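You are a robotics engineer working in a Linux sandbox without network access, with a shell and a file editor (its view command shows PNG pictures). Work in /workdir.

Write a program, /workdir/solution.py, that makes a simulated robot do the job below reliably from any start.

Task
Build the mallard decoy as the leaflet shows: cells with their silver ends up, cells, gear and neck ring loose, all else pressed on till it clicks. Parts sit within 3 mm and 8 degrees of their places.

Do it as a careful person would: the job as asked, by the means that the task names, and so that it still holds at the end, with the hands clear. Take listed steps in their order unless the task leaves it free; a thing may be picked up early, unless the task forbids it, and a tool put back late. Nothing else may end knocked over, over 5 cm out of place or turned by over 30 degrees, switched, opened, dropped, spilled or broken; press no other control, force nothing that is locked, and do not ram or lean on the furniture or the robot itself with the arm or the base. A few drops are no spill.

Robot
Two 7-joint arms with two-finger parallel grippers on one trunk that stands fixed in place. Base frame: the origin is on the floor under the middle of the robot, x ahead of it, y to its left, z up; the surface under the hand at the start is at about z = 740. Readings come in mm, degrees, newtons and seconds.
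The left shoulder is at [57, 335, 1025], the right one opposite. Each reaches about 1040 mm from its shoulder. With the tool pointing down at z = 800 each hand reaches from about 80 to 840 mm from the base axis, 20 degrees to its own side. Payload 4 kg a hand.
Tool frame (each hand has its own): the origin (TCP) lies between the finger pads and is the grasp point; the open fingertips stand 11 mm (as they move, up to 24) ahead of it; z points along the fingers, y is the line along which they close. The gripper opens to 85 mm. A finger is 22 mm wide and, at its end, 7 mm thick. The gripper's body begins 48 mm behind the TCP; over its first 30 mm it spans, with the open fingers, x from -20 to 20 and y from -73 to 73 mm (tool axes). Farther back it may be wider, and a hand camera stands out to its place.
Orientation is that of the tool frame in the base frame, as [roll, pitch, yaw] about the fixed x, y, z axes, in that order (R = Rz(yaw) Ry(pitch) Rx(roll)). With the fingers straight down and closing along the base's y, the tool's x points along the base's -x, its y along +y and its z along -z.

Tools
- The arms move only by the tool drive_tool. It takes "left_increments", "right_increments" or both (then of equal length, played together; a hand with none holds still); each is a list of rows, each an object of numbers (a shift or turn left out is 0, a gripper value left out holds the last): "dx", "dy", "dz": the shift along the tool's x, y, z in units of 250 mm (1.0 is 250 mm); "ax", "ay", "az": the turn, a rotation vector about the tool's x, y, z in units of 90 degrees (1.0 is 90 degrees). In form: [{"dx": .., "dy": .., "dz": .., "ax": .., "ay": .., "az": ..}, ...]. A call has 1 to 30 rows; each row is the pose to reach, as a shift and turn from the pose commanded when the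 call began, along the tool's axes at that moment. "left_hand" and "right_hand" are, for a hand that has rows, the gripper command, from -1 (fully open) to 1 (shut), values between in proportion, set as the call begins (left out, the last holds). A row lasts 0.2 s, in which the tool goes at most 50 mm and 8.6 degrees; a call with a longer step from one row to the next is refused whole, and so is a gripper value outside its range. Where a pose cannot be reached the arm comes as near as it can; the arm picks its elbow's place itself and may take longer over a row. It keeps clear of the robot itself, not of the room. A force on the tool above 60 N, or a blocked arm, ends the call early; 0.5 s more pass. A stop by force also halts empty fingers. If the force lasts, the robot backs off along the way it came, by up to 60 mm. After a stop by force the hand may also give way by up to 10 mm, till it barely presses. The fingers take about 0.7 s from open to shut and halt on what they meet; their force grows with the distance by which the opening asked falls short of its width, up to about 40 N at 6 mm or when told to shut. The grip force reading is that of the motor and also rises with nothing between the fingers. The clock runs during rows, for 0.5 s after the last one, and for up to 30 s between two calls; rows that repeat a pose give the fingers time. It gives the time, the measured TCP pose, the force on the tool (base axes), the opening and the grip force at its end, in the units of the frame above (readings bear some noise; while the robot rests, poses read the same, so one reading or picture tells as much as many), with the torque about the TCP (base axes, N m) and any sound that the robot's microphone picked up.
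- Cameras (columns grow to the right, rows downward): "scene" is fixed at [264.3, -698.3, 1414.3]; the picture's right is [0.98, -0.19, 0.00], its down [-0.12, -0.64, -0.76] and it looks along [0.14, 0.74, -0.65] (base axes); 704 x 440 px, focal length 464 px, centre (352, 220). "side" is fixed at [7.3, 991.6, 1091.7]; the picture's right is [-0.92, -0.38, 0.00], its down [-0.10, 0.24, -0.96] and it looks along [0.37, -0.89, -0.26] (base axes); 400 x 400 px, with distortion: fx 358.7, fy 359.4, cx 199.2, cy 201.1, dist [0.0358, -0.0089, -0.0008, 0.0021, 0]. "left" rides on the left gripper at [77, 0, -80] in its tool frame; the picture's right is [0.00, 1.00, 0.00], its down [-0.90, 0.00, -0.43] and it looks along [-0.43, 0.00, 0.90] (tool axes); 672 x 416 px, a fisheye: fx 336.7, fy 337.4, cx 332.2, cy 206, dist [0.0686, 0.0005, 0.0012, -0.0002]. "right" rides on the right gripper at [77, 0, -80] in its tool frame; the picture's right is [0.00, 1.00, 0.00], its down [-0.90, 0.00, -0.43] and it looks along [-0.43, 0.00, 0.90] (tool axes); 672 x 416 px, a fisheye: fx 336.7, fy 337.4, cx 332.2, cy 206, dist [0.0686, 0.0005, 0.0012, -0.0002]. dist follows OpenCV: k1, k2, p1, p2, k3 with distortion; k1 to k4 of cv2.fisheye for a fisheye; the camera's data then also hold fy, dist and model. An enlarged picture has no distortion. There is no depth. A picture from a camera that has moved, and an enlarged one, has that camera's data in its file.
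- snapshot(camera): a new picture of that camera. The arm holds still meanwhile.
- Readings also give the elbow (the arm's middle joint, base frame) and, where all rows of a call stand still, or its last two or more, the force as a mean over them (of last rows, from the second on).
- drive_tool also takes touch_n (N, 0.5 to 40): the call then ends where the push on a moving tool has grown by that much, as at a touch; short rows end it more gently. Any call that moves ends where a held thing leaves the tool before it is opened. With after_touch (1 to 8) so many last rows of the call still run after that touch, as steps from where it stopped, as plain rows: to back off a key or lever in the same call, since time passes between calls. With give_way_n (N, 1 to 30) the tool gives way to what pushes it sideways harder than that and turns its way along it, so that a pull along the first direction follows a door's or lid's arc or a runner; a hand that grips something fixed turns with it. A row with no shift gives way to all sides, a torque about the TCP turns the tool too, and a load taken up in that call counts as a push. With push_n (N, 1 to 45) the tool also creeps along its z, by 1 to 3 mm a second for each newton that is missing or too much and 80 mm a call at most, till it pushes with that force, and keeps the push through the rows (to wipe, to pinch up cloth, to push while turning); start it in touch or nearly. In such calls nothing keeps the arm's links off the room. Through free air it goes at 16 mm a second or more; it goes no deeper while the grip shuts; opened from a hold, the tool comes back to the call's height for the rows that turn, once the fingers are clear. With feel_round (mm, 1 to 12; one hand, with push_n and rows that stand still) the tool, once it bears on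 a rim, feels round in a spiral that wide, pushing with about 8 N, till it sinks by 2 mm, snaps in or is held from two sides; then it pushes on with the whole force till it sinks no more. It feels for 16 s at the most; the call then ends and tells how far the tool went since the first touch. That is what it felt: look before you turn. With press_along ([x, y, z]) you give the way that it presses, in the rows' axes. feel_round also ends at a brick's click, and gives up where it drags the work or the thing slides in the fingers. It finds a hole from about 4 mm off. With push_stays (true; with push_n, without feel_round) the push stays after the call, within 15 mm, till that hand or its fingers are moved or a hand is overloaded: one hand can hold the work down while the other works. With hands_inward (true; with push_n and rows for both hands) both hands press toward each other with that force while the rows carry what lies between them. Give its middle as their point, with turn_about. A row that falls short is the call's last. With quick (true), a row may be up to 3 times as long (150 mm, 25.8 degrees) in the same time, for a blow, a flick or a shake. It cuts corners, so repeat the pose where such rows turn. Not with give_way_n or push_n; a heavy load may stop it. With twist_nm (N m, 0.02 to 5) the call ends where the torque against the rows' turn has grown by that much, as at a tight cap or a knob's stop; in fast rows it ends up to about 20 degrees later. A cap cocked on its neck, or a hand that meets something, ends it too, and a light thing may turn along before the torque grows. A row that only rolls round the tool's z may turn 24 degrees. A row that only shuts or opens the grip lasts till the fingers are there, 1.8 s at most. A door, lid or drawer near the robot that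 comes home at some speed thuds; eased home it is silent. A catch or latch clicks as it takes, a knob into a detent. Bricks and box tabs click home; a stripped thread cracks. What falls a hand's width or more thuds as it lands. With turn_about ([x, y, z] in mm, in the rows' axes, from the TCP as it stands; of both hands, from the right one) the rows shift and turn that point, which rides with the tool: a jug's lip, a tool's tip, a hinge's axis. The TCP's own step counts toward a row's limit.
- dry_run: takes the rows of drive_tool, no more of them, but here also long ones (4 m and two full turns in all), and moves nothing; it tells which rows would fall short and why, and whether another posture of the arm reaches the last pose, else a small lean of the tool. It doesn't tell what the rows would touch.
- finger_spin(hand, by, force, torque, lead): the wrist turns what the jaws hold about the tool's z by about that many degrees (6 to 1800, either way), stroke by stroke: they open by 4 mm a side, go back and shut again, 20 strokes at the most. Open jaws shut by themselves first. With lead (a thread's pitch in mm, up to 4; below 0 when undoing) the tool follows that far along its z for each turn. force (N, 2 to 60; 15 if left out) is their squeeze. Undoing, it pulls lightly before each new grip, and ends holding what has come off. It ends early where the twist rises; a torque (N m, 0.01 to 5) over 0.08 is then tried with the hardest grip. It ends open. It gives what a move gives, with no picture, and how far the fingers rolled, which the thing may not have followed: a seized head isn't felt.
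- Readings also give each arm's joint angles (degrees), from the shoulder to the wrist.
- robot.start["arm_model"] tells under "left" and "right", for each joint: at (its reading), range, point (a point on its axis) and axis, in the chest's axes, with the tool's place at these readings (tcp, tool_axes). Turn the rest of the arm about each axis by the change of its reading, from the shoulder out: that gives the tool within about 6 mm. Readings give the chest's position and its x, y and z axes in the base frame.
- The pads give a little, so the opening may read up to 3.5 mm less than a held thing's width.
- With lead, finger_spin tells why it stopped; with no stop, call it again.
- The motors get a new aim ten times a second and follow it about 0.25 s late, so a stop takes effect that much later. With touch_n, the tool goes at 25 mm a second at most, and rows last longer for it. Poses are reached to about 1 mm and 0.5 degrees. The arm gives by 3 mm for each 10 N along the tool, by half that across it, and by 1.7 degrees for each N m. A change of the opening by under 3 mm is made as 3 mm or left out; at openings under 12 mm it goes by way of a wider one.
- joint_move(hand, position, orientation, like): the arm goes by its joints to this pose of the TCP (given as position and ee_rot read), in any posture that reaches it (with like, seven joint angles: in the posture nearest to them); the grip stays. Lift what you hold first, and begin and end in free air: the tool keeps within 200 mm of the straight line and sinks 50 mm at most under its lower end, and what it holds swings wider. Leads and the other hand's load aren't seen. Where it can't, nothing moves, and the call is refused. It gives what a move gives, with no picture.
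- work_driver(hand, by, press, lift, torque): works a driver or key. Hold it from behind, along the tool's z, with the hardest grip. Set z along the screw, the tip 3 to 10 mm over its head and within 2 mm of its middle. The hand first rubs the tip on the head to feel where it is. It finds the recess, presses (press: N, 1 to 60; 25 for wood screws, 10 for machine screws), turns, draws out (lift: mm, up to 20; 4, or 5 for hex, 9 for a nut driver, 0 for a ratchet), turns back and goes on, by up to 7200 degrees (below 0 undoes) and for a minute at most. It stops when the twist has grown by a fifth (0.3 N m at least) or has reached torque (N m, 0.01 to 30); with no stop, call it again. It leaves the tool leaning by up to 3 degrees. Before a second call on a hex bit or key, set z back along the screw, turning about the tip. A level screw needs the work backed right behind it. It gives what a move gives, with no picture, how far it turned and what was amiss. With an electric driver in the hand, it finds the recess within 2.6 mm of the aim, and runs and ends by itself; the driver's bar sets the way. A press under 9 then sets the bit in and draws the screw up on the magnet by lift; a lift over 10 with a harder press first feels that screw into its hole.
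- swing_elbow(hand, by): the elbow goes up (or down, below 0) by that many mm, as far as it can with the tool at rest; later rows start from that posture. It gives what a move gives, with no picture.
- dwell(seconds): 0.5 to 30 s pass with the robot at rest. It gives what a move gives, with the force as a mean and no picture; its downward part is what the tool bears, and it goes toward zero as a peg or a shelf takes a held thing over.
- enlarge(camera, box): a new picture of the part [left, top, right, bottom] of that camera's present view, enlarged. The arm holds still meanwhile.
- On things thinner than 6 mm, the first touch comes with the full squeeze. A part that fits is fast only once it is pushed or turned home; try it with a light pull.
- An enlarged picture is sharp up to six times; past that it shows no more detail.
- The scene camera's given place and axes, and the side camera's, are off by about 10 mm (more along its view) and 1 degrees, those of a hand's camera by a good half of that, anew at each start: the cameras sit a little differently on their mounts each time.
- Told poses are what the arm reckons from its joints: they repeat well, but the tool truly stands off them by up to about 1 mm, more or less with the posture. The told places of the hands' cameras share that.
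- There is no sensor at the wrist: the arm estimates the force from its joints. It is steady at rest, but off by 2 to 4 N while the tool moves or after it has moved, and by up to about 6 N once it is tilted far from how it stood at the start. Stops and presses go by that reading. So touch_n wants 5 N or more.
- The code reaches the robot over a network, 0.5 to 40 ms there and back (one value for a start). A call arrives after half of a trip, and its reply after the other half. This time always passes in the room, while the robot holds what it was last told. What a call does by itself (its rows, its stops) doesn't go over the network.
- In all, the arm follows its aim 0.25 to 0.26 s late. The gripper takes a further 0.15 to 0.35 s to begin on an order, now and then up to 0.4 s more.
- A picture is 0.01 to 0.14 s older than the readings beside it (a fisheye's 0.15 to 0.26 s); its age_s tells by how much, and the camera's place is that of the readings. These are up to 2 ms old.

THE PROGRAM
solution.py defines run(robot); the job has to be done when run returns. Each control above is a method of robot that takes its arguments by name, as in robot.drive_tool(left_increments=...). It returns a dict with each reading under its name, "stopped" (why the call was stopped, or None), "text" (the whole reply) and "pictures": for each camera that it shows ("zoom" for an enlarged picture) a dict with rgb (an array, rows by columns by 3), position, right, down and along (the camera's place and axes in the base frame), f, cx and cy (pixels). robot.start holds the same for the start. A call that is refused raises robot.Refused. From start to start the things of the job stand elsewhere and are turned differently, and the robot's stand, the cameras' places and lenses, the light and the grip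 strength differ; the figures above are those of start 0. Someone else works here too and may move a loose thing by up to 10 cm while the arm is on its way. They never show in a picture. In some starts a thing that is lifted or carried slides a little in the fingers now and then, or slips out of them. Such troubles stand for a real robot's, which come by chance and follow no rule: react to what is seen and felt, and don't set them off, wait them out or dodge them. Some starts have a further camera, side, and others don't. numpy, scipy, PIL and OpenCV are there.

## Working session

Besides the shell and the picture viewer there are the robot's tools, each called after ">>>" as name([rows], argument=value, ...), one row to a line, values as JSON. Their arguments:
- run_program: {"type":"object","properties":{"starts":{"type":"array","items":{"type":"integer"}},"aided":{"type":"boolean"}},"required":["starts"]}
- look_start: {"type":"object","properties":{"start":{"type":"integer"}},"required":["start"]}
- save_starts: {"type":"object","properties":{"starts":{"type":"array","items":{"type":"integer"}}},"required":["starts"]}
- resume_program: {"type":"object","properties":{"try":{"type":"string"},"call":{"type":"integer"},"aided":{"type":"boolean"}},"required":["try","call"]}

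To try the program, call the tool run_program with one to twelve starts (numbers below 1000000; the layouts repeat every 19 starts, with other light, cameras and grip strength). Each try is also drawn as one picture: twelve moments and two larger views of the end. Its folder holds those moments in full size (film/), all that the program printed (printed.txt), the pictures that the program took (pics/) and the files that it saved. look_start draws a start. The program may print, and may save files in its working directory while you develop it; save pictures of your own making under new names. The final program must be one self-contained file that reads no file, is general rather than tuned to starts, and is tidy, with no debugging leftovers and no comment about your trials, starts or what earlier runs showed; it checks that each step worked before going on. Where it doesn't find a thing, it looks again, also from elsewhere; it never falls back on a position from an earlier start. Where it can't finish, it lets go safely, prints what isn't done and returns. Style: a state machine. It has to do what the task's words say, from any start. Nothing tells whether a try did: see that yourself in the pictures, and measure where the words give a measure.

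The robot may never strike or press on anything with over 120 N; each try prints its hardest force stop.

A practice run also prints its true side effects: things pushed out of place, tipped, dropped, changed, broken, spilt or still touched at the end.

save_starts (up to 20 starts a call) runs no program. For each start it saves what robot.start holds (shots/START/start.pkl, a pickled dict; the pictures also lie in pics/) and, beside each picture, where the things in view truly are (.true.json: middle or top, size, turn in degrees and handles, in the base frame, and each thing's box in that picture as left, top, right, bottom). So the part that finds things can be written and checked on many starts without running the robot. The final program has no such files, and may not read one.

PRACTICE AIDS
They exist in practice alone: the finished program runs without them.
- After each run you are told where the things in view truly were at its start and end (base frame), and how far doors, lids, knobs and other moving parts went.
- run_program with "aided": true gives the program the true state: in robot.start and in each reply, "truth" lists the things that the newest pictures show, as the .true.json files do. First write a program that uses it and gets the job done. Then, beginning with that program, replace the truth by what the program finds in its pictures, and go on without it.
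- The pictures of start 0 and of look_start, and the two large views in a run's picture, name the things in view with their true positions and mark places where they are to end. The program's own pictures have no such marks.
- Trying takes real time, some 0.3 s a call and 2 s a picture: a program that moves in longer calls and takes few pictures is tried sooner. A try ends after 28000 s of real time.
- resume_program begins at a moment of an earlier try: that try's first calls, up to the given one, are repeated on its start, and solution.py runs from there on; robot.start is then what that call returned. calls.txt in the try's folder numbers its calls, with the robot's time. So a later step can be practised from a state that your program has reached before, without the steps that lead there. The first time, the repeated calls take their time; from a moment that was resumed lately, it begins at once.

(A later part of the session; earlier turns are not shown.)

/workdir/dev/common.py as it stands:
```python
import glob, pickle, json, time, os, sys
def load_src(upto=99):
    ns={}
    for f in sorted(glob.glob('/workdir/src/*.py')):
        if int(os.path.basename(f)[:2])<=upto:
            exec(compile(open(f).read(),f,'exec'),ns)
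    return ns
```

```bash
cd /workdir && cat src/50_arm.py src/60_planner.py
```

```text
# ----------------------------------------------------------------------------
# One arm with its hand and camera
# ----------------------------------------------------------------------------


class Arm:
    ROW_KEYS = ("dx", "dy", "dz", "ax", "ay", "az")
    ROW_UNITS = np.array([250.0, 250.0, 250.0, 90.0, 90.0, 90.0])
    ROW_SHIFT, ROW_TURN = 45.0, 8.3
    HEADROOM, CRUISING_HEIGHT = 25.0, 80.0
    TOUCH_N = 7.0
    GIVE = 0.65  # mm for each newton of push
    SCATTER = np.array([0.4, 0.4, 0.4, 0.12, 0.12, 0.12])  # of the poses that are reached

    def __init__(self, robot, hand):
        start = robot.start
        chest = pose(np.array(start["chest axes"]).T, start["chest position"])
        self.robot, self.hand = robot, hand
        self.side = 1.0 if hand == "left" else -1.0
        self.kinematics = Kinematics(start["arm_model"][hand], chest)
        self.home = frame(-Y, -Z, (380.0, self.side * 500.0, TABLE_Z + 350.0))
        lens = start["pictures"][hand]
        self.lens = lens["f"], lens["dist"][0], np.array([lens["cx"], lens["cy"]]), np.array(lens["rgb"].shape[1::-1])
        self.mount, self.calibrated = CAMERA_MOUNT, False
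        self.snaps, self.load, self.other, self.settled = 0, None, None, False
        self.halted(start)

    def read(self, reply):
        rotation = Rotation.from_euler("xyz", reply[f"{self.hand}_ee_rot"], degrees=True).as_matrix()
        self.tool = pose(rotation, reply[f"{self.hand}_position"])
        self.joints = np.array(reply[f"{self.hand}_joint angles"], float)
        self.force = np.array(reply[f"{self.hand}_contact_force"], float)
        self.width = float(reply[f"{self.hand}_gripper_width"])

    def halted(self, reply):
        """A stop leaves the commanded pose, from which all rows count, about where the tool stands."""
        self.read(reply)
        self.aim, self.certainty = self.tool, np.zeros((6, 6))
        self.reckon()

    def reckon(self):
        """Draws the commanded pose toward the poses that were reached in free air since the last stop."""
        rows = np.eye(6)
        rows[:3, 3:] = np.radians(np.cross(np.eye(3), self.aim[:3, 3])).T
        rows /= self.SCATTER[:, None]
        miss = np.r_[(self.tool - self.aim)[:3, 3], to_step(self.tool @ inverse(self.aim))[3:]] / self.SCATTER
        self.certainty = 0.95 * self.certainty + rows.T @ rows
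        self.aim = from_step(np.linalg.solve(self.certainty, rows.T @ miss)) @ self.aim

    def moved(self, reply, goal):
        """Takes in the reply to a move; tells whether the move ran to its end."""
        self.read(reply)
        self.aim, self.settled = goal, False
        self.snaps += any(sound in str(reply.get("heard")) for sound in ("snap", "click"))
        if reply["stopped"]:
            self.halted(reply)
            self.other.halted(reply)
        return not reply["stopped"]

    def drive(self, poses, opening=None, touch=None):
        """Plays one row for each pose; tells whether the call ran to its end."""
        start = self.aim
        rows = [dict(zip(self.ROW_KEYS, map(float, to_step(inverse(start) @ p) / self.ROW_UNITS))) for p in poses]
        order = {f"{self.hand}_increments": rows}
        if opening is not None:
            order[f"{self.hand}_hand"] = float(np.clip(1.0 - 2.0 * opening / FULL_OPENING, -1.0, 1.0))
        if touch is not None:
            order["touch_n"] = touch
        reply = self.robot.drive_tool(**order)
        if not self.moved(reply, poses[-1]) and "row's line" in reply["stopped"]:
            way, goal = unit(poses[-1][:3, 3] - start[:3, 3]), poses[-1][:3, 3]
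            self.aim = pose(self.aim[:3, :3], goal + way * ((self.tool[:3, 3] - goal) @ way))
        return not reply["stopped"]

    def play(self, poses, opening=None, touch=None):
        return all(self.drive(poses[i:i + 24], opening, touch) for i in range(0, len(poses), 24))

    def steps(self, a, b, pitch):
        distance, angle = gap(a, b)
        return line(a, b, max(1, math.ceil(distance / pitch), math.ceil(angle / self.ROW_TURN)))

    def move(self, goal, pitch=15.0):
        """Goes straight to the goal by pitch mm a row; tells whether nothing stopped it."""
        return self.play(self.steps(self.aim, goal, pitch))

    def feel(self, goal, pitch=3.0):
        """Goes straight to the goal till it touches something; tells how far it stayed short."""
        self.play(self.steps(self.aim, goal, pitch), touch=self.TOUCH_N)
        return gap(self.aim, goal)[0]

    def set_opening(self, opening):
        self.drive([self.aim], opening)

    def press(self, force):
        """Pushes straight down till something snaps in, the force is reached or the hand sinks away; then lets up."""
        snaps, start, idle = self.snaps, self.aim, self.force
        for _ in range(14):
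            push = self.force - idle
            step = np.r_[0.25 * push[:2], -np.clip(self.GIVE * (force + 1.0 - push[2]), 1.0, 4.0)]
            if not self.drive([shift(*step) @ self.aim] * 2) or self.snaps > snaps or self.force[2] > min(idle[2] + force, 54.0):
                break
        self.move(shift(z=self.tool[2, 3] - start[2, 3] + 0.3) @ start, 8.0)

    def cloud(self, opening=0):
        """Points all over the hand and what it holds, in the tool frame."""
        load = [apply(self.load.in_hand, self.load.kind.body.cloud)] if self.load else []
        return np.vstack([*hand_clouds(round(max(self.width, opening))), *load])

    def posture_for(self, goal):
        postures, costs = self.kinematics.solve(goal)
        costs = costs[0] + np.abs(postures[0] - self.joints).max(1) / 200.0
        return postures[0, costs.argmin()]

    def reaches(self, tools):
        return np.isfinite(self.kinematics.solve(tools)[1].min(1))

    def raised(self, tools, terrain, cloud):
        """The poses, high enough for a cloud of points in the tool frame to travel, and within reach."""
        tools, points = tools.copy(), apply(tools, cloud)
        lack = np.maximum(self.HEADROOM - terrain.headroom(points, 30), TABLE_Z + self.CRUISING_HEIGHT - points[..., 2].min(-1))
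        tools[..., 2, 3] += np.maximum(lack, 0.0)
        return self.kinematics.within_reach(tools)

    def route(self, goal, terrain, cloud):
        """Rows that follow the joints' direct way to the goal, raised over what stands beneath."""
        posture = self.posture_for(goal)
        shares = np.linspace(0.0, 1.0, 12 + int(np.abs(posture - self.joints).max()))
        tools = self.kinematics.forward(self.joints + shares[:, None] * (posture - self.joints))[0]
        first, last = to_step(inverse(tools[0]) @ self.aim), to_step(inverse(tools[-1]) @ goal)
        tools = tools @ np.array([from_step(first + s * (last - first)) for s in shares])
        lifts = ndimage.maximum_filter1d(self.raised(tools, terrain, cloud)[:, 2, 3] - tools[:, 2, 3], 7)
        tools[:, 2, 3] += np.minimum(np.maximum.accumulate(lifts), np.maximum.accumulate(lifts[::-1])[::-1])
        way = [self.aim, *self.kinematics.within_reach(tools), goal]
        way = [p for a, b in zip(way, way[1:]) for p in line(a, b, 1 + int(gap(a, b)[0] / 6.0))]
        rows, anchor = [], self.aim
        for here, ahead in zip(way, way[1:]):
            distance, angle = gap(anchor, ahead)
            if distance > self.ROW_SHIFT or angle > self.ROW_TURN:
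                rows.append(here)
                anchor = here
        return rows + [goal]

    def travel(self, goal, terrain, opening=None):
        """Goes through free air to above the goal and feels its way down; tells whether it got there."""
        cloud = self.cloud(opening or 0)
        above = self.raised(goal, terrain, cloud)
        if not self.play(self.route(above, terrain, cloud), opening):
            return False
        if not self.arrived() and not self.untwist(above):
            return False
        return gap(above, goal)[0] < 1.0 or self.feel(goal, 5.0) < 1.0 and self.arrived()

    def arrived(self):
        """Whether the tool stands where it was sent, in free air."""
        distance, angle = gap(self.tool, self.aim)
        if distance < 2.5 and angle < 1.5:
            self.reckon()
        return distance < 2.5 and angle < 1.5

    def untwist(self, goal):
        """Goes to the goal by the joints, where the arm could not follow the rows; tells whether it got there."""
        begin, posture = self.joints, self.posture_for(goal)
        count = math.ceil(np.abs(posture - begin)[:6].max() / 40.0)
        vias = begin + np.arange(1, count + 1)[:, None] / count * (posture - begin)
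        for via, tool in zip(vias, [*self.kinematics.forward(vias[:-1])[0], goal]):
            angles = Rotation.from_matrix(tool[:3, :3]).as_euler("xyz", degrees=True)
            try:
                reply = self.robot.joint_move(hand=self.hand, position=tool[:3, 3].tolist(),
                                              orientation=angles.tolist(), like=via.tolist())
            except self.robot.Refused:
                return False
            if not self.moved(reply, tool):
                return False
        return self.arrived()

    def vantage(self, point, height, yaw, aside=0.0):
        """The least leaning pose, if there is one, whose camera looks at a point from that height."""
        out = unit((point - self.kinematics.shoulder) * [1, 1, 0])
        tools = np.array([frame(np.cross(-Z, out), -Z, point) @ turn(Y, lean) @ turn(Z, yaw) @ shift(0, aside, 0)
                          @ shift(z=-height / math.cos(math.radians(lean))) @ turn(Y, 18) @ shift(*-CAMERA_MOUNT[:3, 3])
                          for lean in (0, 10, 20, 30, 40, -10)])
        return next(iter(tools[self.reaches(tools)]), None)

    def photograph(self, point, radius):
        """A view of a ball round a point, from where the hand stands."""
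        if not self.settled:
            self.read(self.robot.dwell(seconds=0.5))
            self.settled = True
        focal, bulge, middle, size = self.lens
        local = apply(inverse(self.tool @ self.mount), point)
        off_axis = math.atan2(math.hypot(*local[:2]), local[2])
        half = np.clip(math.atan2(radius, np.linalg.norm(local)) * focal, 36.0, size[1] / 2)
        centre = np.clip(middle + unit(local[:2]) * off_axis * (1 + bulge * off_axis ** 2) * focal, half, size - half)
        picture = self.robot.enlarge(camera=self.hand, box=[int(v) for v in (*(centre - half), *(centre + half))])["pictures"]["zoom"]
        axes = Rotation.from_matrix(np.column_stack([picture[k] for k in ("right", "down", "along")]))
        self.tool = pose(axes.as_matrix() @ CAMERA_MOUNT[:3, :3].T, self.tool[:3, 3])
        return View(picture, self.tool, self.mount, round(self.width))


# ----------------------------------------------------------------------------
# Choosing hands, grips and the stops at which a part is regripped
# ----------------------------------------------------------------------------


@dataclass(eq=False)
class Stop:
    """A pose for a part: in the hull's frame, or in the base frame for one on the table."""

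    place: np.ndarray
    on_hull: bool = False

    def located(self, hull):
        return hull.place @ self.place if self.on_hull else self.place


class Planner:
    REGRIP = 5.0
    AWKWARD = 5.0
    WORKPLACE = np.array([480.0, 0.0])

    def __init__(self, arms, scene, part):
        self.arms, self.scene, self.part, self.kind = arms, scene, part, part.kind
        self.terrain, self.grips = scene.terrain(part), list(part.kind.grips)
        if part is scene.hull:
            self.grips += [replace(grip, tool=rider.on_hull @ grip.tool, cost=1.0)
                           for rider in scene.riders if rider.kind is BACK and rider.seat is not None for grip in BACK.grips]
        if not np.isfinite(self.taking(self.grips).min()):
            self.grips += part.kind.cramped_grips

    @cached_property
    def seats(self):
        """The free seats in which the part keeps clear of what stands round the hull."""
        scene = self.scene
        around = scene.terrain(self.part, scene.hull, *scene.riders)
        return [Stop(seat, True) for seat in self.kind.seats if not any(seat is t.seat for t in scene.parts)
                and around.headroom(apply(scene.hull.place @ seat, self.kind.body.cloud), 14) > 5.0]

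    @cached_property
    def waysides(self):
        """The poses on the table in which the part can be let go and taken anew."""
        kind = self.kind
        return [Stop(shift(x, y, TABLE_Z) @ turn(Z, yaw) @ rest)
                for x, y in self.scene.free_spots(self.terrain, kind.body.radius) for rest in kind.rests
                for yaw in range(0, 360 // kind.turns if rest is kind.rests[0] else 360, 30)]

    def rate(self, tools, grip, most_lift, on_hull):
        """Costs [pose, arm] of holding the tool so, and how far above each pose it has to stay."""
        lean = np.degrees(np.arccos(np.clip(-tools[:, 2, 2], -1.0, 1.0)))
        costs, lifts = np.full((len(tools), len(self.arms)), np.inf), np.zeros(len(tools))
        chosen = np.flatnonzero((lean < 68.0) & (np.abs(tools[:, 2, 1]) < 0.2))
        if not len(chosen):
            return costs, lifts
        tools, (pads, rest) = tools[chosen], hand_clouds(grip.opening)
        pads, rest = apply(tools, pads + Z * (fingertip(grip.width) - fingertip(grip.opening))), apply(tools, rest)
        room = self.terrain.headroom
        lift = np.maximum(np.maximum(0.6 - room(pads, 2), 5.0 - room(rest, 8)), 0.0)
        cost = grip.cost + (lean[chosen] / np.where(on_hull[chosen], 20.0, 35.0)) ** 2 + lift / 8.0 + 1.0 * (lift > 0.0)
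        cost += 1.0 * (room(pads, 4) + lift < 0.0) + 0.5 * (room(pads, 8) + lift < 0.0)
        cost += 1.0 * (room(rest, 14) + lift < 4.0) + 0.5 * (room(rest, 30) + lift < 4.0)
        cost[lift > most_lift[chosen]] = np.inf
        for i, arm in enumerate(self.arms):
            strain = [arm.kinematics.solve(t)[1].min(1) for t in (tools, tools @ shift(z=-60.0), shift(z=60.0) @ tools)]
            costs[chosen, i] = cost + sum(strain) / 3.0
        lifts[chosen] = lift
        return costs, lifts

    def tabulate(self, stops, grips):
        """Costs [stop, symmetry, arm, grip] and lifts [stop, symmetry, grip]."""
        kind = self.kind
        places = np.array([stop.located(self.scene.hull) for stop in stops]).reshape(-1, 1, 4, 4) @ kind.symmetries
        on_hull = np.repeat([stop.on_hull for stop in stops], kind.turns)
        rated = [self.rate((places @ grip.tool).reshape(-1, 4, 4), grip, np.where(on_hull, kind.early, kind.drop), on_hull)
                 for grip in grips]
        costs, lifts = (np.stack(column, -1) for column in zip(*rated))
        return costs.reshape(len(stops), kind.turns, *costs.shape[1:]), lifts.reshape(len(stops), kind.turns, len(grips))

    def outlook(self, stops):
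        """What remains to be paid from each stop, and from each [arm, grip]."""
        costs, lifts = self.tabulate(stops, self.grips)
        placing, taking = costs.min(1), np.where(lifts[:, :, None] > 0.0, np.inf, costs).min(1)
        seat = np.array([stop.on_hull for stop in stops], bool)
        values = np.where(seat, 0.0, np.inf)
        for _ in range(4):
            onward = (placing + values[:, None, None]).min(0, initial=np.inf)
            values = np.where(seat, 0.0, self.REGRIP + (taking + onward).min((1, 2)))
        return values, onward

    def taking(self, grips):
        """Costs [symmetry, arm, grip] of taking the part where it is."""
        costs, lifts = self.tabulate([Stop(self.part.place)], grips)
        return np.where(lifts[0, :, None] > 0.0, np.inf, costs[0])

    def allows(self, arm, grip):
        return np.isfinite(self.taking([grip])[0, self.arms.index(arm), 0])

    def awkwardness(self):
        """The cost of the best way into a seat; endless if there is none, or no way to take the part."""
        return self.outlook(self.seats)[1].min() if np.isfinite(self.taking(self.grips).min()) else np.inf

    def cheapest(self, costs):
        if np.isfinite(costs.min()):
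            symmetry, arm, index = np.unravel_index(costs.argmin(), costs.shape)
            grip = self.grips[index]
            return self.arms[arm], replace(grip, tool=self.kind.symmetries[symmetry] @ grip.tool)

    def pick(self):
        """The arm and the grip with which to take the part, or None."""
        costs = self.taking(self.grips)
        if self.kind is HULL:
            return self.cheapest(costs)
        total = costs + self.outlook(self.seats)[1]
        if total.min() > costs.min() + self.REGRIP + 1.0:
            total = costs + self.outlook(self.seats + self.waysides)[1]
        return self.cheapest(total)

    def place(self, arm, grip):
        """The stop for the part in an arm's hand, the symmetry to arrive in and the lift there, or None."""
        held, stops = [replace(grip, tool=inverse(self.part.in_hand))], self.seats
        costs, lifts = self.tabulate(stops, held)
        total = costs[..., self.arms.index(arm), 0]
        if total.min(initial=np.inf) > self.REGRIP + 1.0:
            stops = self.seats + self.waysides
            costs, lifts = self.tabulate(stops, held)
            total = costs[..., self.arms.index(arm), 0] + np.minimum(self.outlook(stops)[0], 100.0)[:, None]
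        if np.isfinite(total.min(initial=np.inf)):
            stop, symmetry = np.unravel_index(total.argmin(), total.shape)
            return stops[stop], self.kind.symmetries[symmetry], lifts[stop, symmetry, 0]

    def fingertip(self, start, way):
        """The arm and the tool's pose with which shut fingers go that way from a point, or None."""
        tools = np.array([shift(*start) @ turn(Z, yaw) @ frame(Y, -Z) @ turn(Y, lean) @ shift(z=-fingertip(0))
                          for yaw in range(0, 360, 15) for lean in (0, -12, 12, -24, 24)])
        costs = sum(self.rate(shift(*(share * way)) @ tools, Grip(None, 0, 0), np.full(len(tools), 1.5), np.ones(len(tools), bool))[0]
                    for share in (0.0, 0.5, 1.0))
        if np.isfinite(costs.min()):
            index, arm = np.unravel_index(costs.argmin(), costs.shape)
            return self.arms[arm], tools[index]

    def tow(self):
        """The arm, the pose of shut fingers on the part, and the way that draws it into the open; or None."""
        points = apply(self.part.place, self.kind.body.skin)
        top = np.r_[self.part.middle[:2], points[np.linalg.norm((points - self.part.middle)[:, :2], axis=1) < 11.0, 2].max()]
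        ways = np.array([apply(turn(Z, yaw), 35.0 * X) for yaw in range(0, 360, 20)])
        cloud = apply(self.part.place, self.kind.body.cloud)
        room = self.terrain.elbow_room(cloud + ways[:, None, None] * np.array([0.3, 0.6, 1.0])[:, None, None]).min(2).sum(1)
        inward = self.scene.overstep(top + ways) <= max(self.scene.overstep(top), 0.0)
        for way in ways[np.argsort(-room * inward)[:4]]:
            plan = self.fingertip(top, way)
            if plan is not None:
                return *plan, way

    def slide(self):
        """A shift of the hull over free table that makes the part less awkward to fit, or None."""
        scene, hull, start = self.scene, self.scene.hull, self.scene.hull.place
        around = scene.terrain(hull, *scene.riders)
        cloud = apply(start, scene.laden_hull.cloud)
        shifts = np.array([(x, y, 0.0) for x in range(-240, 121, 40) for y in range(-160, 161, 40) if x or y])
        shifts = sorted(shifts, key=lambda s: np.linalg.norm(start[:2, 3] + s[:2] - self.WORKPLACE) + 0.3 * np.linalg.norm(s))
        free = (s for s in shifts if scene.overstep(start[:3, 3] + s) < 0.0
                and around.headroom(cloud + np.linspace(0.2 * s, s, 12)[:, None], 14).min() > -1.0)
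        best, least = None, self.awkwardness() - 2.0
        for s in islice(free, 12):
            scene.put(hull, shift(*s) @ start)
            cost = Planner(self.arms, scene, self.part).awkwardness()
            scene.put(hull, start)
            if cost < least:
                best, least = s, cost - 1.0
            if cost < self.AWKWARD / 2:
                break
        return best
```

```bash
cd /workdir && cat dev/wrap.py dev/x0.py dev/x1.py dev/t11.py dev/lk.py dev/crop.py dev/lg.sh dev/build.sh
```

```text
# ======================= development wrapper (not part of the final file) =======================
import pickle, time, os, io, traceback, json
np.set_printoptions(precision=2, suppress=True, linewidth=220)
_LOG = open('log.txt', 'a'); _T0 = time.time(); _CPU0 = time.process_time()
def log(*a): print(*a, file=_LOG, flush=True)
_G = globals()
_KINDS = {k.name: k for k in (HULL, BLOCK, TIN, LEAFLET, *[k for s in STEPS for k in s])}
_IDS = {}
for _n, _k in _KINDS.items():
    _IDS[('kind', _n)] = _k; _IDS[('body', _n)] = _k.body
    for _i, _s in enumerate(_k.seats): _IDS[('seat', _n, _i)] = _s
for _n in ('Job', 'Arm', 'Scene', 'Thing', 'Stop', 'Grip', 'Kinematics', 'Fit'): _IDS[('class', _n)] = _G[_n]
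_REV = {id(v): k for k, v in _IDS.items()}
class _P(pickle.Pickler):
    def persistent_id(self, o):
        if isinstance(o, _Spy): return ('robot',)
        if id(o) in _REV: return _REV[id(o)]
        if isinstance(o, (Body, View, Terrain)): return ('none',)
class _U(pickle.Unpickler):
    robot = None
    def persistent_load(self, k): return self.robot if k == ('robot',) else None if k == ('none',) else _IDS[k]
def _dump(o, f):
    with open(f, 'wb') as h: _P(h).dump(o)
def _load(f, robot=None):
    u = _U(open(f, 'rb')); u.robot = robot; return u.load()
def _relade(scene):
    scene.laden_hull = HULL.body.carrying([(t.kind.body, t.on_hull) for t in scene.riders])
class _Spy:
    def __init__(self, robot, calls=0):
        self._r, self.calls, self.start, self.Refused, self.clock, self.truth = robot, calls, robot.start, robot.Refused, robot.start['clock'], None
    def __getattr__(self, name):
        f = getattr(self._r, name)
        def call(**k):
            try: r = f(**k)
            except self.Refused as e:
                log('   REFUSED', name, e); raise
            self.calls += 1; self.clock = r.get('clock', self.clock)
            if r.get('truth'): self.truth = r['truth']
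            if name in ('drive_tool', 'joint_move'):
                h = k.get('hand') or ('left' if 'left_increments' in k else 'right')
                extra = [l for l in r['text'].split('\n') if not l.startswith(('left', 'right', 'clock', 'chest', 'stopped')) and l.strip()]
                log('   %d %s %s n%d' % (self.calls, name[0], h[0], len(k.get(h + '_increments', ()))), 'T' if 'touch_n' in k else '', np.array(r[h + '_position']), 'F', np.array(r[h + '_contact_force']),
                    'w', r[h + '_gripper_width'], (r['stopped'] or '')[:90], [e[:160] for e in extra] or '')
            return r
        return call
_refine = refine
_last = {}
def _spyfit(name):
    f = getattr(Scene, name)
    def g(self, view, thing, *a):
        t = self.hull if name == 'follow_hull' else thing
        before = t.in_hand if name == 'follow_load' else t.place
        fits = []
        def r(*a, **k):
            fits.append(_refine(*a, **k)); return fits[-1]
        old = _G['refine']; _G['refine'] = r
        try: out = f(self, view, thing, *a)
        finally: _G['refine'] = old
        after = t.in_hand if name == 'follow_load' else t.place
        d = np.r_[after[:3, 3] - before[:3, 3], to_step(after @ inverse(before))[3:]]
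        if name == 'follow_rider': d = to_step(inverse(_last['job'].stop.place @ _last['job'].goal) @ t.on_hull)
        log('    ', name, t.kind.name, out, d, ' '.join('%.2f/%.2f/%.0f' % (x.support, x.share, x.length) for x in fits[:4]))
        return out
    setattr(Scene, name, g)
for _n in ('follow', 'follow_hull', 'follow_load', 'follow_rider'): _spyfit(_n)
_photo = Arm.photograph
def _photograph(self, point, radius):
    v = _photo(self, point, radius); job = _last['job']; os.makedirs('looks', exist_ok=True)
    _dump(dict(scene=job.scene, tool=v.tool, mount=self.mount, hand=self.hand, opening=round(self.width), f=v.focal, cx=v.middle[0] + .5, cy=v.middle[1] + .5,
               state=_last['state'], part=job.part, point=point, stop=job.stop, goal=job.goal, truth=self.robot.truth), 'looks/%04d.pkl' % self.robot.calls)
    log('   %d look r%.0f' % (self.robot.calls, radius), point)
    return v
Arm.photograph = _photograph
_reckon = Arm.reckon
def _reckon2(self):
    d = (self.tool - self.aim)[:3, 3]; _reckon(self)
    if np.linalg.norm(d) > 1.3: log('     MISS', d)
Arm.reckon = _reckon2
_feel = Arm.feel
def _feel2(self, goal, *a, **k):
    out = _feel(self, goal, *a, **k); job = _last['job']
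    if self.load is not None and job.stop is not None and _last['state'] not in ('carry', 'choose', 'grasp'):
        log('     felt: height %.1f' % job.height(), 'off', (self.tool - job.placing(0))[:2, 3])
    return out
Arm.feel = _feel2
_press = Arm.press
def _press2(self, *a, **k):
    out = _press(self, *a, **k); job = _last['job']
    log('     pressed', out, 'height %.1f' % job.height() if self.load is not None else '')
    return out
Arm.press = _press2
def run(robot):
    spy = _Spy(robot); name = 'survey'
    if robot.start['clock'] < 1: job = Job(spy)
    else:
        cands = [f for f in sorted(os.listdir(RESUME[0] + '/states')) if int(f[:4]) == RESUME[1]]
        job, name = _load(RESUME[0] + '/states/' + cands[0], spy); spy.calls = RESUME[1]; _relade(job.scene); PATCH and PATCH(job, robot); log('resumed', cands[0])
    _last['job'] = job; os.makedirs('states', exist_ok=True); state = getattr(job, name); n = 0; t = time.process_time()
    try:
        while state is not None:
            name = _last['state'] = state.__name__; n += 1
            if HOOK: state = HOOK(job, state) or state; name = _last['state'] = state.__name__
            _dump((job, name), 'states/%04d_%03d_%s.pkl' % (spy.calls, n, name))
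            log('%s %s call %d clock %.0f real %.0f cpu %.0f' % (name.upper(), job.part.kind.name if job.part else '', spy.calls, spy.clock, time.time() - _T0, time.process_time() - _CPU0),
                '%s w%d lean %.0f' % (job.arm.hand, job.grip.width, angle_between((job.part.place @ job.grip.tool)[:3, 2], -Z)) if name == 'approach' else
                'lift %.1f' % job.lift if name in ('insert', 'set_down') else '')
            state = state()
    except Exception:
        log(traceback.format_exc()); print(traceback.format_exc()[-700:])
    print('done', sum(p.seat is not None for p in job.scene.parts), 'attempts', [p.attempts for p in job.scene.parts], 'clock %.0f real %.0f cpu %.0f' % (spy.clock, time.time() - _T0, time.process_time() - _CPU0))
RESUME = None
HOOK = None
PATCH = None
def HOOK(job, state):
    if job.part is not None and job.part.attempts > 8 and job.part.seat is None and state.__name__ == 'choose': return job.give_up
RESUME=('/workdir/runs/017_start5',332)
def PATCH(job, robot):
    job.arms[0].other, job.arms[1].other = job.arms[::-1]
    for a in job.arms: a.halted(robot.start)
    for p in job.scene.parts: p.attempts = min(p.attempts, 1)
def HOOK(job, state):
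    if state.__name__ == 'press' and getattr(job,'_n',None) is job.part: 
        job.part.seat=job.stop.place; log('HOOK: taken as fitted'); return job.choose
    if state.__name__ == 'press': job._n=job.part
    if job.part is not None and job.part.attempts > 6 and job.part.seat is None and state.__name__ == 'choose': return job.give_up
import sys; sys.path.insert(0,'/workdir/dev')
from lk import *
rows=[]
for run in sys.argv[1:]:
  t0=json.load(open(glob.glob(f'runs/{run}/pics/000*true.json')[0])) if glob.glob(f'runs/{run}/pics/000*true.json') else None
  for c in looks(run):
    import lk
    d=lk._load(f'/workdir/runs/{run}/looks/%04d.pkl'%c)
    if not any(t.kind.token and t.kind is not CELL and t.seen and t.seat is None for t in d['scene'].parts): continue
    d=look(run,c); v,sc=d['view'],d['scene']
    for t in sc.parts:
        if t.kind.token and t.kind is not CELL and t.seen and t.seat is None:
            p=t.place if t.in_hand is None else v.tool@t.in_hand
            if not v.frames(apply(p,t.kind.body.centre)): continue
            sc.screen(v,t)
            if t.on_table:
                f=sc.settle(v,t.kind,p)
                if not f.telling or f.support<.42: continue
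                p=f.place
            F=shift(z=t.kind.waist)@turn(X,180)@shift(z=-t.kind.waist)
            for k,q in enumerate((p,p@F)):
                top=apply(q,(0,0,2*t.kind.waist)); face=unit(v.camera[:3,3]-top)@q[:3,2]
                g=refine(v,t.kind.token,q,q,(.3,.3,.3,.1,.1,.1),.8,120)
                if g.length>0:
                    px=v.project(apply(q,(0,0,2*t.kind.waist+.7))).round().astype(int); h=v.hsv[np.clip(px[1],0,671),np.clip(px[0],0,671)]
                    rows.append((t.kind.name,face,run[-2:],c,'hand' if t.in_hand is not None else 'tab',k,g.support,g.length,v.scale(top),h))
for r in sorted(rows,key=lambda r:r[:2]):
    if r[0]=='receiver' or r[5]==0 and r[6]<.3 or r[5]==1 and r[6]>.2: print(r[0][:3],'face %.2f'%r[1],*r[2:6],'sup %.2f len %.0f sc %.1f'%r[6:9],r[9])
print(len(rows))
# helpers to replay looks: L=look(run,call) -> dict with view, scene
import sys; sys.path.insert(0,'/workdir/dev')
from common import *
_ns=load_src(89); os.chdir('/tmp'); exec(compile(open('/workdir/dev/wrap.py').read().split('_refine = refine')[0],'wrap','exec'),_ns); os.chdir('/workdir'); globals().update(_ns)
np.set_printoptions(precision=2,suppress=True,linewidth=200)
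_load=_ns['_load']; _relade=_ns['_relade']
def state(run,pat):
    job,name=_load(sorted(glob.glob(f'/workdir/runs/{run}/states/*{pat}*'))[0]); _relade(job.scene); return job
def looks(run): return sorted(int(f[:4]) for f in os.listdir(f'/workdir/runs/{run}/looks'))
def look(run,call):
    d=_load(f'/workdir/runs/{run}/looks/%04d.pkl'%call); _relade(d['scene'])
    pics=sorted(glob.glob(f'/workdir/runs/{run}/pics/*_zoom.png'),key=lambda f:int(os.path.basename(f).split('_')[0])); L=looks(run)
    f=pics[len(pics)-len(L)+L.index(call)] if len(pics)>=len(L) else None
    d['rgb']=cv2.imread(f)[...,::-1].copy(); d['file']=f; d['cx']=d['cx']; d['view']=View(d,d['tool'],d['mount'],d['opening']); return d
def overlay(view,items,n=1500,z=1.0,crop=False,draw=True):
    im=cv2.resize(view.rgb[...,::-1],None,fx=z,fy=z,interpolation=cv2.INTER_CUBIC); allp=[]
    for body,place in items:
        if not len(body.vertices): continue
        pts,nm,*_=trace(view,body,place,n)
        for u,v in (view.project(pts)+.5)*z-.5:
            if draw: cv2.circle(im,(int(round(u)),int(round(v))),0,(255,0,255),-1)
            allp.append((u,v))
    if crop and allp:
        a=np.array(allp); c=(a.min(0)+a.max(0))/2; r=(a.max(0)-a.min(0)).max()/2+20
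        im=cv2.getRectSubPix(im,(int(2*r),int(2*r)),tuple(c))
    return im
def sheet(ims,out='/workdir/view/a.png',cols=3,size=500):
    ims=[cv2.resize(i,(size,size),interpolation=cv2.INTER_AREA if i.shape[0]>size else cv2.INTER_CUBIC) for i in ims]
    while len(ims)%cols: ims.append(np.zeros_like(ims[0]))
    cv2.imwrite(out,np.vstack([np.hstack(ims[i:i+cols]) for i in range(0,len(ims),cols)]))
def whole(d,n=500):
    v,sc=d['view'],d['scene']; im=v.rgb[...,::-1].copy()
    for t in sc.things:
        if t.place is None or t is sc.leaflet: continue
        sc.screen(v,t); pts=trace(v,sc.body(t.kind),t.place if t.in_hand is None else v.tool@t.in_hand,n)[0]
        for u,w in v.project(pts): cv2.circle(im,(int(round(u)),int(round(w))),0,(255,0,255) if t.seen else (0,255,0),-1)
    return im
if __name__=='__main__':
    run=sys.argv[1]; ims=[]
    for c in sys.argv[2:]:
        d=look(run,abs(int(c))); im=whole(d) if int(c)>0 else d['rgb'][...,::-1].copy(); cv2.putText(im,'%s %s'%(c,d['state']),(4,20),0,.7,(255,0,0),2); ims.append(im)
    sheet(ims,cols=min(len(ims),2 if len(ims)<=4 else 3),size=672 if len(ims)<=4 else 480)
# crop.py RUN KIND call... : enlarged crops round the job's part (negative call = with outline)
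import sys; sys.path.insert(0,'/workdir/dev')
from lk import *
run,name=sys.argv[1:3]; ims=[]
for c in sys.argv[3:]:
    d=look(run,abs(int(c))); v,sc=d['view'],d['scene']
    part=d['part'] if d['part'] is not None and d['part'].kind.name==name else [p for p in sc.things if p.kind.name==name][0]
    p=part.place if part.in_hand is None else v.tool@part.in_hand
    sc.screen(v,part); c0=v.project(apply(p,part.kind.body.centre)); r=v.scale(apply(p,part.kind.body.centre))*(part.kind.body.radius+12)
    z=400/(2*r); M=np.array([[z,0,200-z*c0[0]],[0,z,200-z*c0[1]]]); im=cv2.warpAffine(v.rgb[...,::-1],M,(400,400),flags=cv2.INTER_CUBIC)
    if int(c)<0:
        for u,w in v.project(trace(v,sc.body(part.kind),p,300)[0])@M[:,:2].T+M[:,2]: cv2.circle(im,(int(round(u)),int(round(w))),0,(255,0,255),-1)
    cv2.putText(im,'%s %s'%(c,d['state']),(4,20),0,.6,(255,0,0),2); ims.append(im)
sheet(ims,cols=min(4,len(ims)),size=400)
#!/bin/bash
# lg.sh run from-pattern [n] : log without the idle follows; V=1 keeps the follows of things on the table
sed -n "/$2/,\$p" runs/$1/log.txt | grep -v "False \[0. 0. 0. 0. 0. 0.\] 0.00" | { if [ -z "$V" ]; then grep -v "^     follow [a-z ]* True \[ *-\?[01]\.[0-9]* *-\?[01]\.[0-9]* " | grep -v "^     follow [a-z ]* False"; else cat; fi; } | sed 's/stopped in row \([0-9]*\) ([a-z ]*): the force on the tool changed.*/TOUCH \1/; s/  */ /g' | cut -c1-${W:-170} | head -${3:-60}
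#!/bin/bash
# build.sh [extra.py]  -> solution.py with the dev wrapper; build.sh final -> without
cd /workdir
if [ "$1" = final ]; then cat src/*.py > solution.py; else cat src/*.py dev/wrap.py $1 > solution.py; fi
python -c "import ast;ast.parse(open('/workdir/solution.py').read())" && wc -l solution.py
```

```bash
cd /workdir && ls runs; for r in runs/01[1-9]*; do grep -n -B4 -A2 "left the tool" $r/log.txt | cut -c1-230 | sed "s#^#$(basename $r) #" ; done | head -80
```

```text
002_start1
003_start1
004_start3
005_start3
006_start3
007_start3
008_start3
009_start3
010_start0
010_start1
010_start11
010_start2
010_start4
010_start6
011_start5
012_start5
013_start5
014_start5
015_start5
016_start5
017_start5
018_start5
019_start0
019_start1
019_start2
019_start3
019_start4
019_start6
019_start3 665-   389 d r n1  [ 502.9 -438.   777.1] F [ 1.3 -2.5  0.7] w 36.3  
019_start3 666-   390 d r n4  [ 502.3 -437.7  802.4] F [ 0.3 -3.1  0.3] w 36.3  
019_start3 667-CARRY head call 390 clock 618 real 800 cpu 106 
019_start3 668-SET_DOWN head call 390 clock 618 real 801 cpu 107 lift 8.0
019_start3 669:   391 d r n21  [ 546.9 -366.5  865.2] F [ 0.2 -1.9  2.2] w 0.0 stopped in row 4 (right hand): the held thing left the tool; the commanded pose is now the 
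019_start3 670-RECOVER head call 391 clock 620 real 802 cpu 107 
019_start3 671-CHOOSE head call 391 clock 620 real 802 cpu 107 
019_start4 103-   74 d l n4 T [464.5 449.6 801.7] F [-1.3  0.9 -1.7] w 22.8  
019_start4 104-   75 d l n1  [464.9 449.7 801.8] F [-1.4  0.7 -1.3] w 14.0  
019_start4 105-   76 d l n4  [464.8 449.4 826.8] F [ 0.   1.4 -2.6] w 14.0  
019_start4 106-CARRY cell call 76 clock 151 real 266 cpu 54 
019_start4 107:   77 d l n8  [520.3 246.  916.5] F [-0.2  0.3 -2. ] w 0.0 stopped in row 7 (left hand): the held thing left the tool; the commanded pose is now the  
019_start4 108-   79 look r150 [542.29 188.43 825.19]
019_start4 109-     follow hull True [ 0.89  0.56 -0.45 -0.07  0.04  0.12] 0.81/0.85/2529
019_start4 --
019_start4 469-   286 d l n7 T [431.7 601.5 763.9] F [ 0.9  2.8 -0.2] w 34.8  
019_start4 470-   287 d l n1  [431.7 601.6 764. ] F [0.6 3.  0. ] w 26.0  
019_start4 471-   288 d l n4  [432.4 600.8 788.4] F [ 0.6  2.  -2.5] w 26.0  
019_start4 472-CARRY motor call 288 clock 481 real 617 cpu 88 
019_start4 473:   289 d l n18  [518.8 431.5 862.7] F [ 0.4  0.  -0.2] w 0.0 stopped in row 10 (left hand): the held thing left the tool; the commanded pose is now the ['heard: thud']
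019_start4 474-   291 look r150 [500.71  97.31 824.73]
019_start4 475-     follow hull True [ 1.46  0.55 -0.46  0.01  0.02 -0.08] 0.82/0.42/1088
019_start6 463-   289 d r n4 T [422.8 250.3 766.9] F [ 1.2  0.4 -0.1] w 42.4  
019_start6 464-   290 d r n1  [422.7 250.7 766.8] F [0.9 0.5 0. ] w 32.3  
019_start6 465-   291 d r n4  [422.3 250.  792.2] F [ 0.4  1.9 -0.7] w 32.3  
019_start6 466-CARRY gear call 291 clock 440 real 551 cpu 68 
019_start6 467:   292 d r n24  [559.1 156.9 853.4] F [ 0.6  3.3 -0.8] w 0.0 stopped in row 16 (right hand): the held thing left the tool; the commanded pose is now th ['heard: thud']
019_start6 468-   294 look r150 [723.08 -30.43 850.48]
019_start6 469-     follow hull True [-0.51  1.4   0.36 -0.   -0.01  0.2 ] 0.68/0.28/532
```

```bash
cd /workdir && cat dev/sm.sh; for s in 0 1; do dev/sm.sh 019_start$s; done
```

```text
#!/bin/bash
# sm.sh run : one line per part with its states and notable events
python3 - "$@" <<'P'
import sys,re
for run in sys.argv[1:]:
    print('==',run); cur=None; out=''; F=0
    for l in open(f'/workdir/runs/{run}/log.txt'):
        m=re.match(r'([A-Z_]+) (.*?) ?call (\d+) clock (\d+)(.*)',l)
        if m:
            st,part,call=m.group(1).lower(),m.group(2),m.group(3)
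            if st=='choose': out+=' |'; continue
            if part!=cur or (part=='cell' and st=='approach' and 'check' in out.split('|')[-2]): print(out); out=f'{part}@{call}:'; cur=part
            x=re.search(r'(left|right) w(\d+) lean (\d+)',l); y=re.search(r'lift (\S+)',l)
            out+=' '+({'approach':'A','grasp':'G','carry':'C','insert':'I','release':'R','check':'K','press':'P','set_down':'D'}.get(st,st.upper()+'@'+call))
            if x: out+=f'({x.group(1)[0]}{x.group(2)}/{x.group(3)})'
            if y and float(y.group(1)): out+='^%.0f'%float(y.group(1))
            state=st; continue
        m=re.search(r'F \[ *(\S+) +(\S+) +(\S+) *\]',l)
        if m:
            if 'heard' in l: out+=' %s@%.0fN'%(re.search(r"heard: ([^']*)",l).group(1)[:30],max(F,float(m.group(3))))
            F=float(m.group(3))
            if ' j ' in l[:12]: out+=' J'
            if 'stopped' in l and 'changed by as much' not in l: out+=' !'+l.split()[0]+l[l.index('stopped')+7:][:70].strip()
            elif 'stopped' in l and state not in ('insert','press','set_down','tow'): out+=' !touch'+l.split()[0]
        m=re.search(r'(felt:|pressed None) height (\S+)',l)
        if m and float(m.group(2))<40 and (m.group(1)!='felt:' or 'T' ): 
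            if m.group(1)=='felt:': felt=m.group(2); n=out.rstrip(); out=re.sub(r' h[-\d.]+$','',n)+' h'+felt
            else: out+=' p'+m.group(2)
        m=re.search(r'follow_(load|hull|rider) .* False',l)
        if m: out+=' no-'+m.group(1)
        m=re.search(r'follow_load .* True \[(.*?)\]',l)
        if m:
            v=[abs(float(a)) for a in m.group(1).split()]
            if max(v[:3])>2 or max(v[3:])>4: out+=' slid(%.0f,%.0f)'%(max(v[:3]),max(v[3:]))
        m=re.search(r'follow ([a-z ]*) True \[(.*?)\]',l)
        if m:
            v=[abs(float(a)) for a in m.group(2).split()]
            if max(v[:3])>8: out+=' moved(%s,%.0f)'%(m.group(1),max(v[:3]))
        if 'REFUSED' in l or 'Error' in l: out+=' '+l.strip()[:100]
    print(out)
P
== 019_start0

@0: SURVEY@0 CALIBRATE@15 CALIBRATE@27 CALIBRATE@40 INVENTORY@40 moved(hull,13) |
cell@41: A(r14/0) G C I h1.8 p2.0 R K | A(r14/0) G C I h1.0 R K | A(l14/0) moved(receiver,35) G C I^14 h13.6 R K | A(r14/15) G C I^6 h5.1 R K |
cell lid@145: A(l49/0) G C I h0.3 snap@17N p-0.9 R K |
motor@172: A(l26/30) G C D h-1.5 | A(r26/0) G C I h0.4 p-2.1 R K P snap@35N K |
receiver@238: A(l26/60) G C I^5 h4.8 R K P snap@29N K |
gear@276: A(l33/0) G C I h0.7 R K |
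back@300: A(l12/0) G C I h0.8 snap@26N p-0.3 R K |
neck ring@329: A(l37/0) G C I h-0.9 R K |
head@355: A(l36/26) G C D^8 h9.0 | A(r43/0) moved(head,9) G C I h9.3 snap@25N p0.8 R K |
tail@408: A(l34/0) G C I h1.0 p0.9 R K P snap@32N K |
left wing@452: A(r24/0) G C I h1.7 p1.8 R K P snap@31N K |
right wing@498: A(r24/0) G C I h1.0 snap@28N p-0.2 R K | FINISH@527
== 019_start1

@0: SURVEY@0 CALIBRATE@14 CALIBRATE@26 CALIBRATE@39 INVENTORY@39 |
cell@39: A(l14/0) moved(cell,64) G C I h1.1 R K | A(l14/0) moved(receiver,38) G C I h1.3 R K | A(r14/15) G C I h1.0 R K | A(l14/15) G C I^7 h6.6 R K |
cell lid@138: A(l49/15) G C I h0.5 snap@15N p-0.8 R K |
receiver@165: A(l26/60) G C I^4 h4.7 R K P snap@27N K |
motor@203: A(r26/45) G C D h0.8 | A(l26/0) G C I h-0.3 snap@29N p-1.5 R K |
gear@252: A(l33/0) G C I h0.8 R K |
back@276: A(l12/0) G C I h0.9 snap@24N p-0.3 R K |
neck ring@305: A(r37/0) G C I h-0.3 R K |
head@329: A(r36/26) G C D^8 h9.2 | A(l43/0) G C I h10.0 p4.7 R K P snap@31N K |
tail@394: A(r34/0) G | A(r34/0) G C I h0.1 p0.1 R K P J snap@36N K |
left wing@449: A(r24/0) G C I h1.7 snap@19N p0.3 R K |
right wing@476: A(r24/0) G C I h0.8 snap@21N p-0.5 R K | FINISH@503
```

```bash
cd /workdir && grep -n "look r\|^CHECK\|^CARRY" runs/019_start0/log.txt | awk '{printf "%s ", ($1 ~ /CHECK|CARRY/) ? "\n"$1" "$2 : $2}' | cut -c1-60 | head -50 | tr '\n' ';'; python dev/lk.py 019_start0 -233 -305 -455 -30 2>&1 | tail -3
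```

```text
5 8 12 15 19 23 27 32 36 40 44 48 ;57:CARRY cell 54 58 ;84:CHECK cell 69 72 76 ;107:CARRY cell 82 86 ;128:CHECK cell 93 97 101 ;150:CARRY cell 107 111 ;174:CHECK cell 118 123 127 ;197:CARRY cell 133 137 ;219:CHECK cell 144 148 152 ;241:CARRY cell 158 162 ;267:CHECK cell 172 175 179 ;290:CARRY motor 186 194 198 ;319:CARRY motor 204 208 ;351:CHECK motor 223 ;371:CHECK motor 238 241 245 ;391:CARRY receiver 252 256 ;416:CHECK receiver 263 ;437:CHECK receiver 276 279 283 ;455:CARRY gear 289 293 ;476:CHECK gear 300 304 308 ;495:CARRY back 314 318 ;522:CHECK back 329 333 337 ;547:CARRY neck 344 348 ;570:CHECK neck 355 359 363 ;593:CARRY head 370 379 383 ;622:CARRY head 389 393 ;650:CHECK head 407 412 416 ;672:CARRY tail 422 426 ;699:CHECK tail 438 ;717:CHECK tail 451 455 459 ;736:CARRY left 465 469 ;763:CHECK left 483 ;782:CHECK left 497 501 505 ;803:CARRY right 511 515 ;827:CHECK right 527 ;    d=_load(f'/workdir/runs/{run}/looks/%04d.pkl'%call); _relade(d['scene'])
  File "wrap", line 27, in _load
FileNotFoundError: [Errno 2] No such file or directory: '/workdir/runs/019_start0/looks/0233.pkl'
```

```bash
cd /workdir && python dev/lk.py 019_start0 -40 -238 -276 -527
```

```text
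(no output)
```

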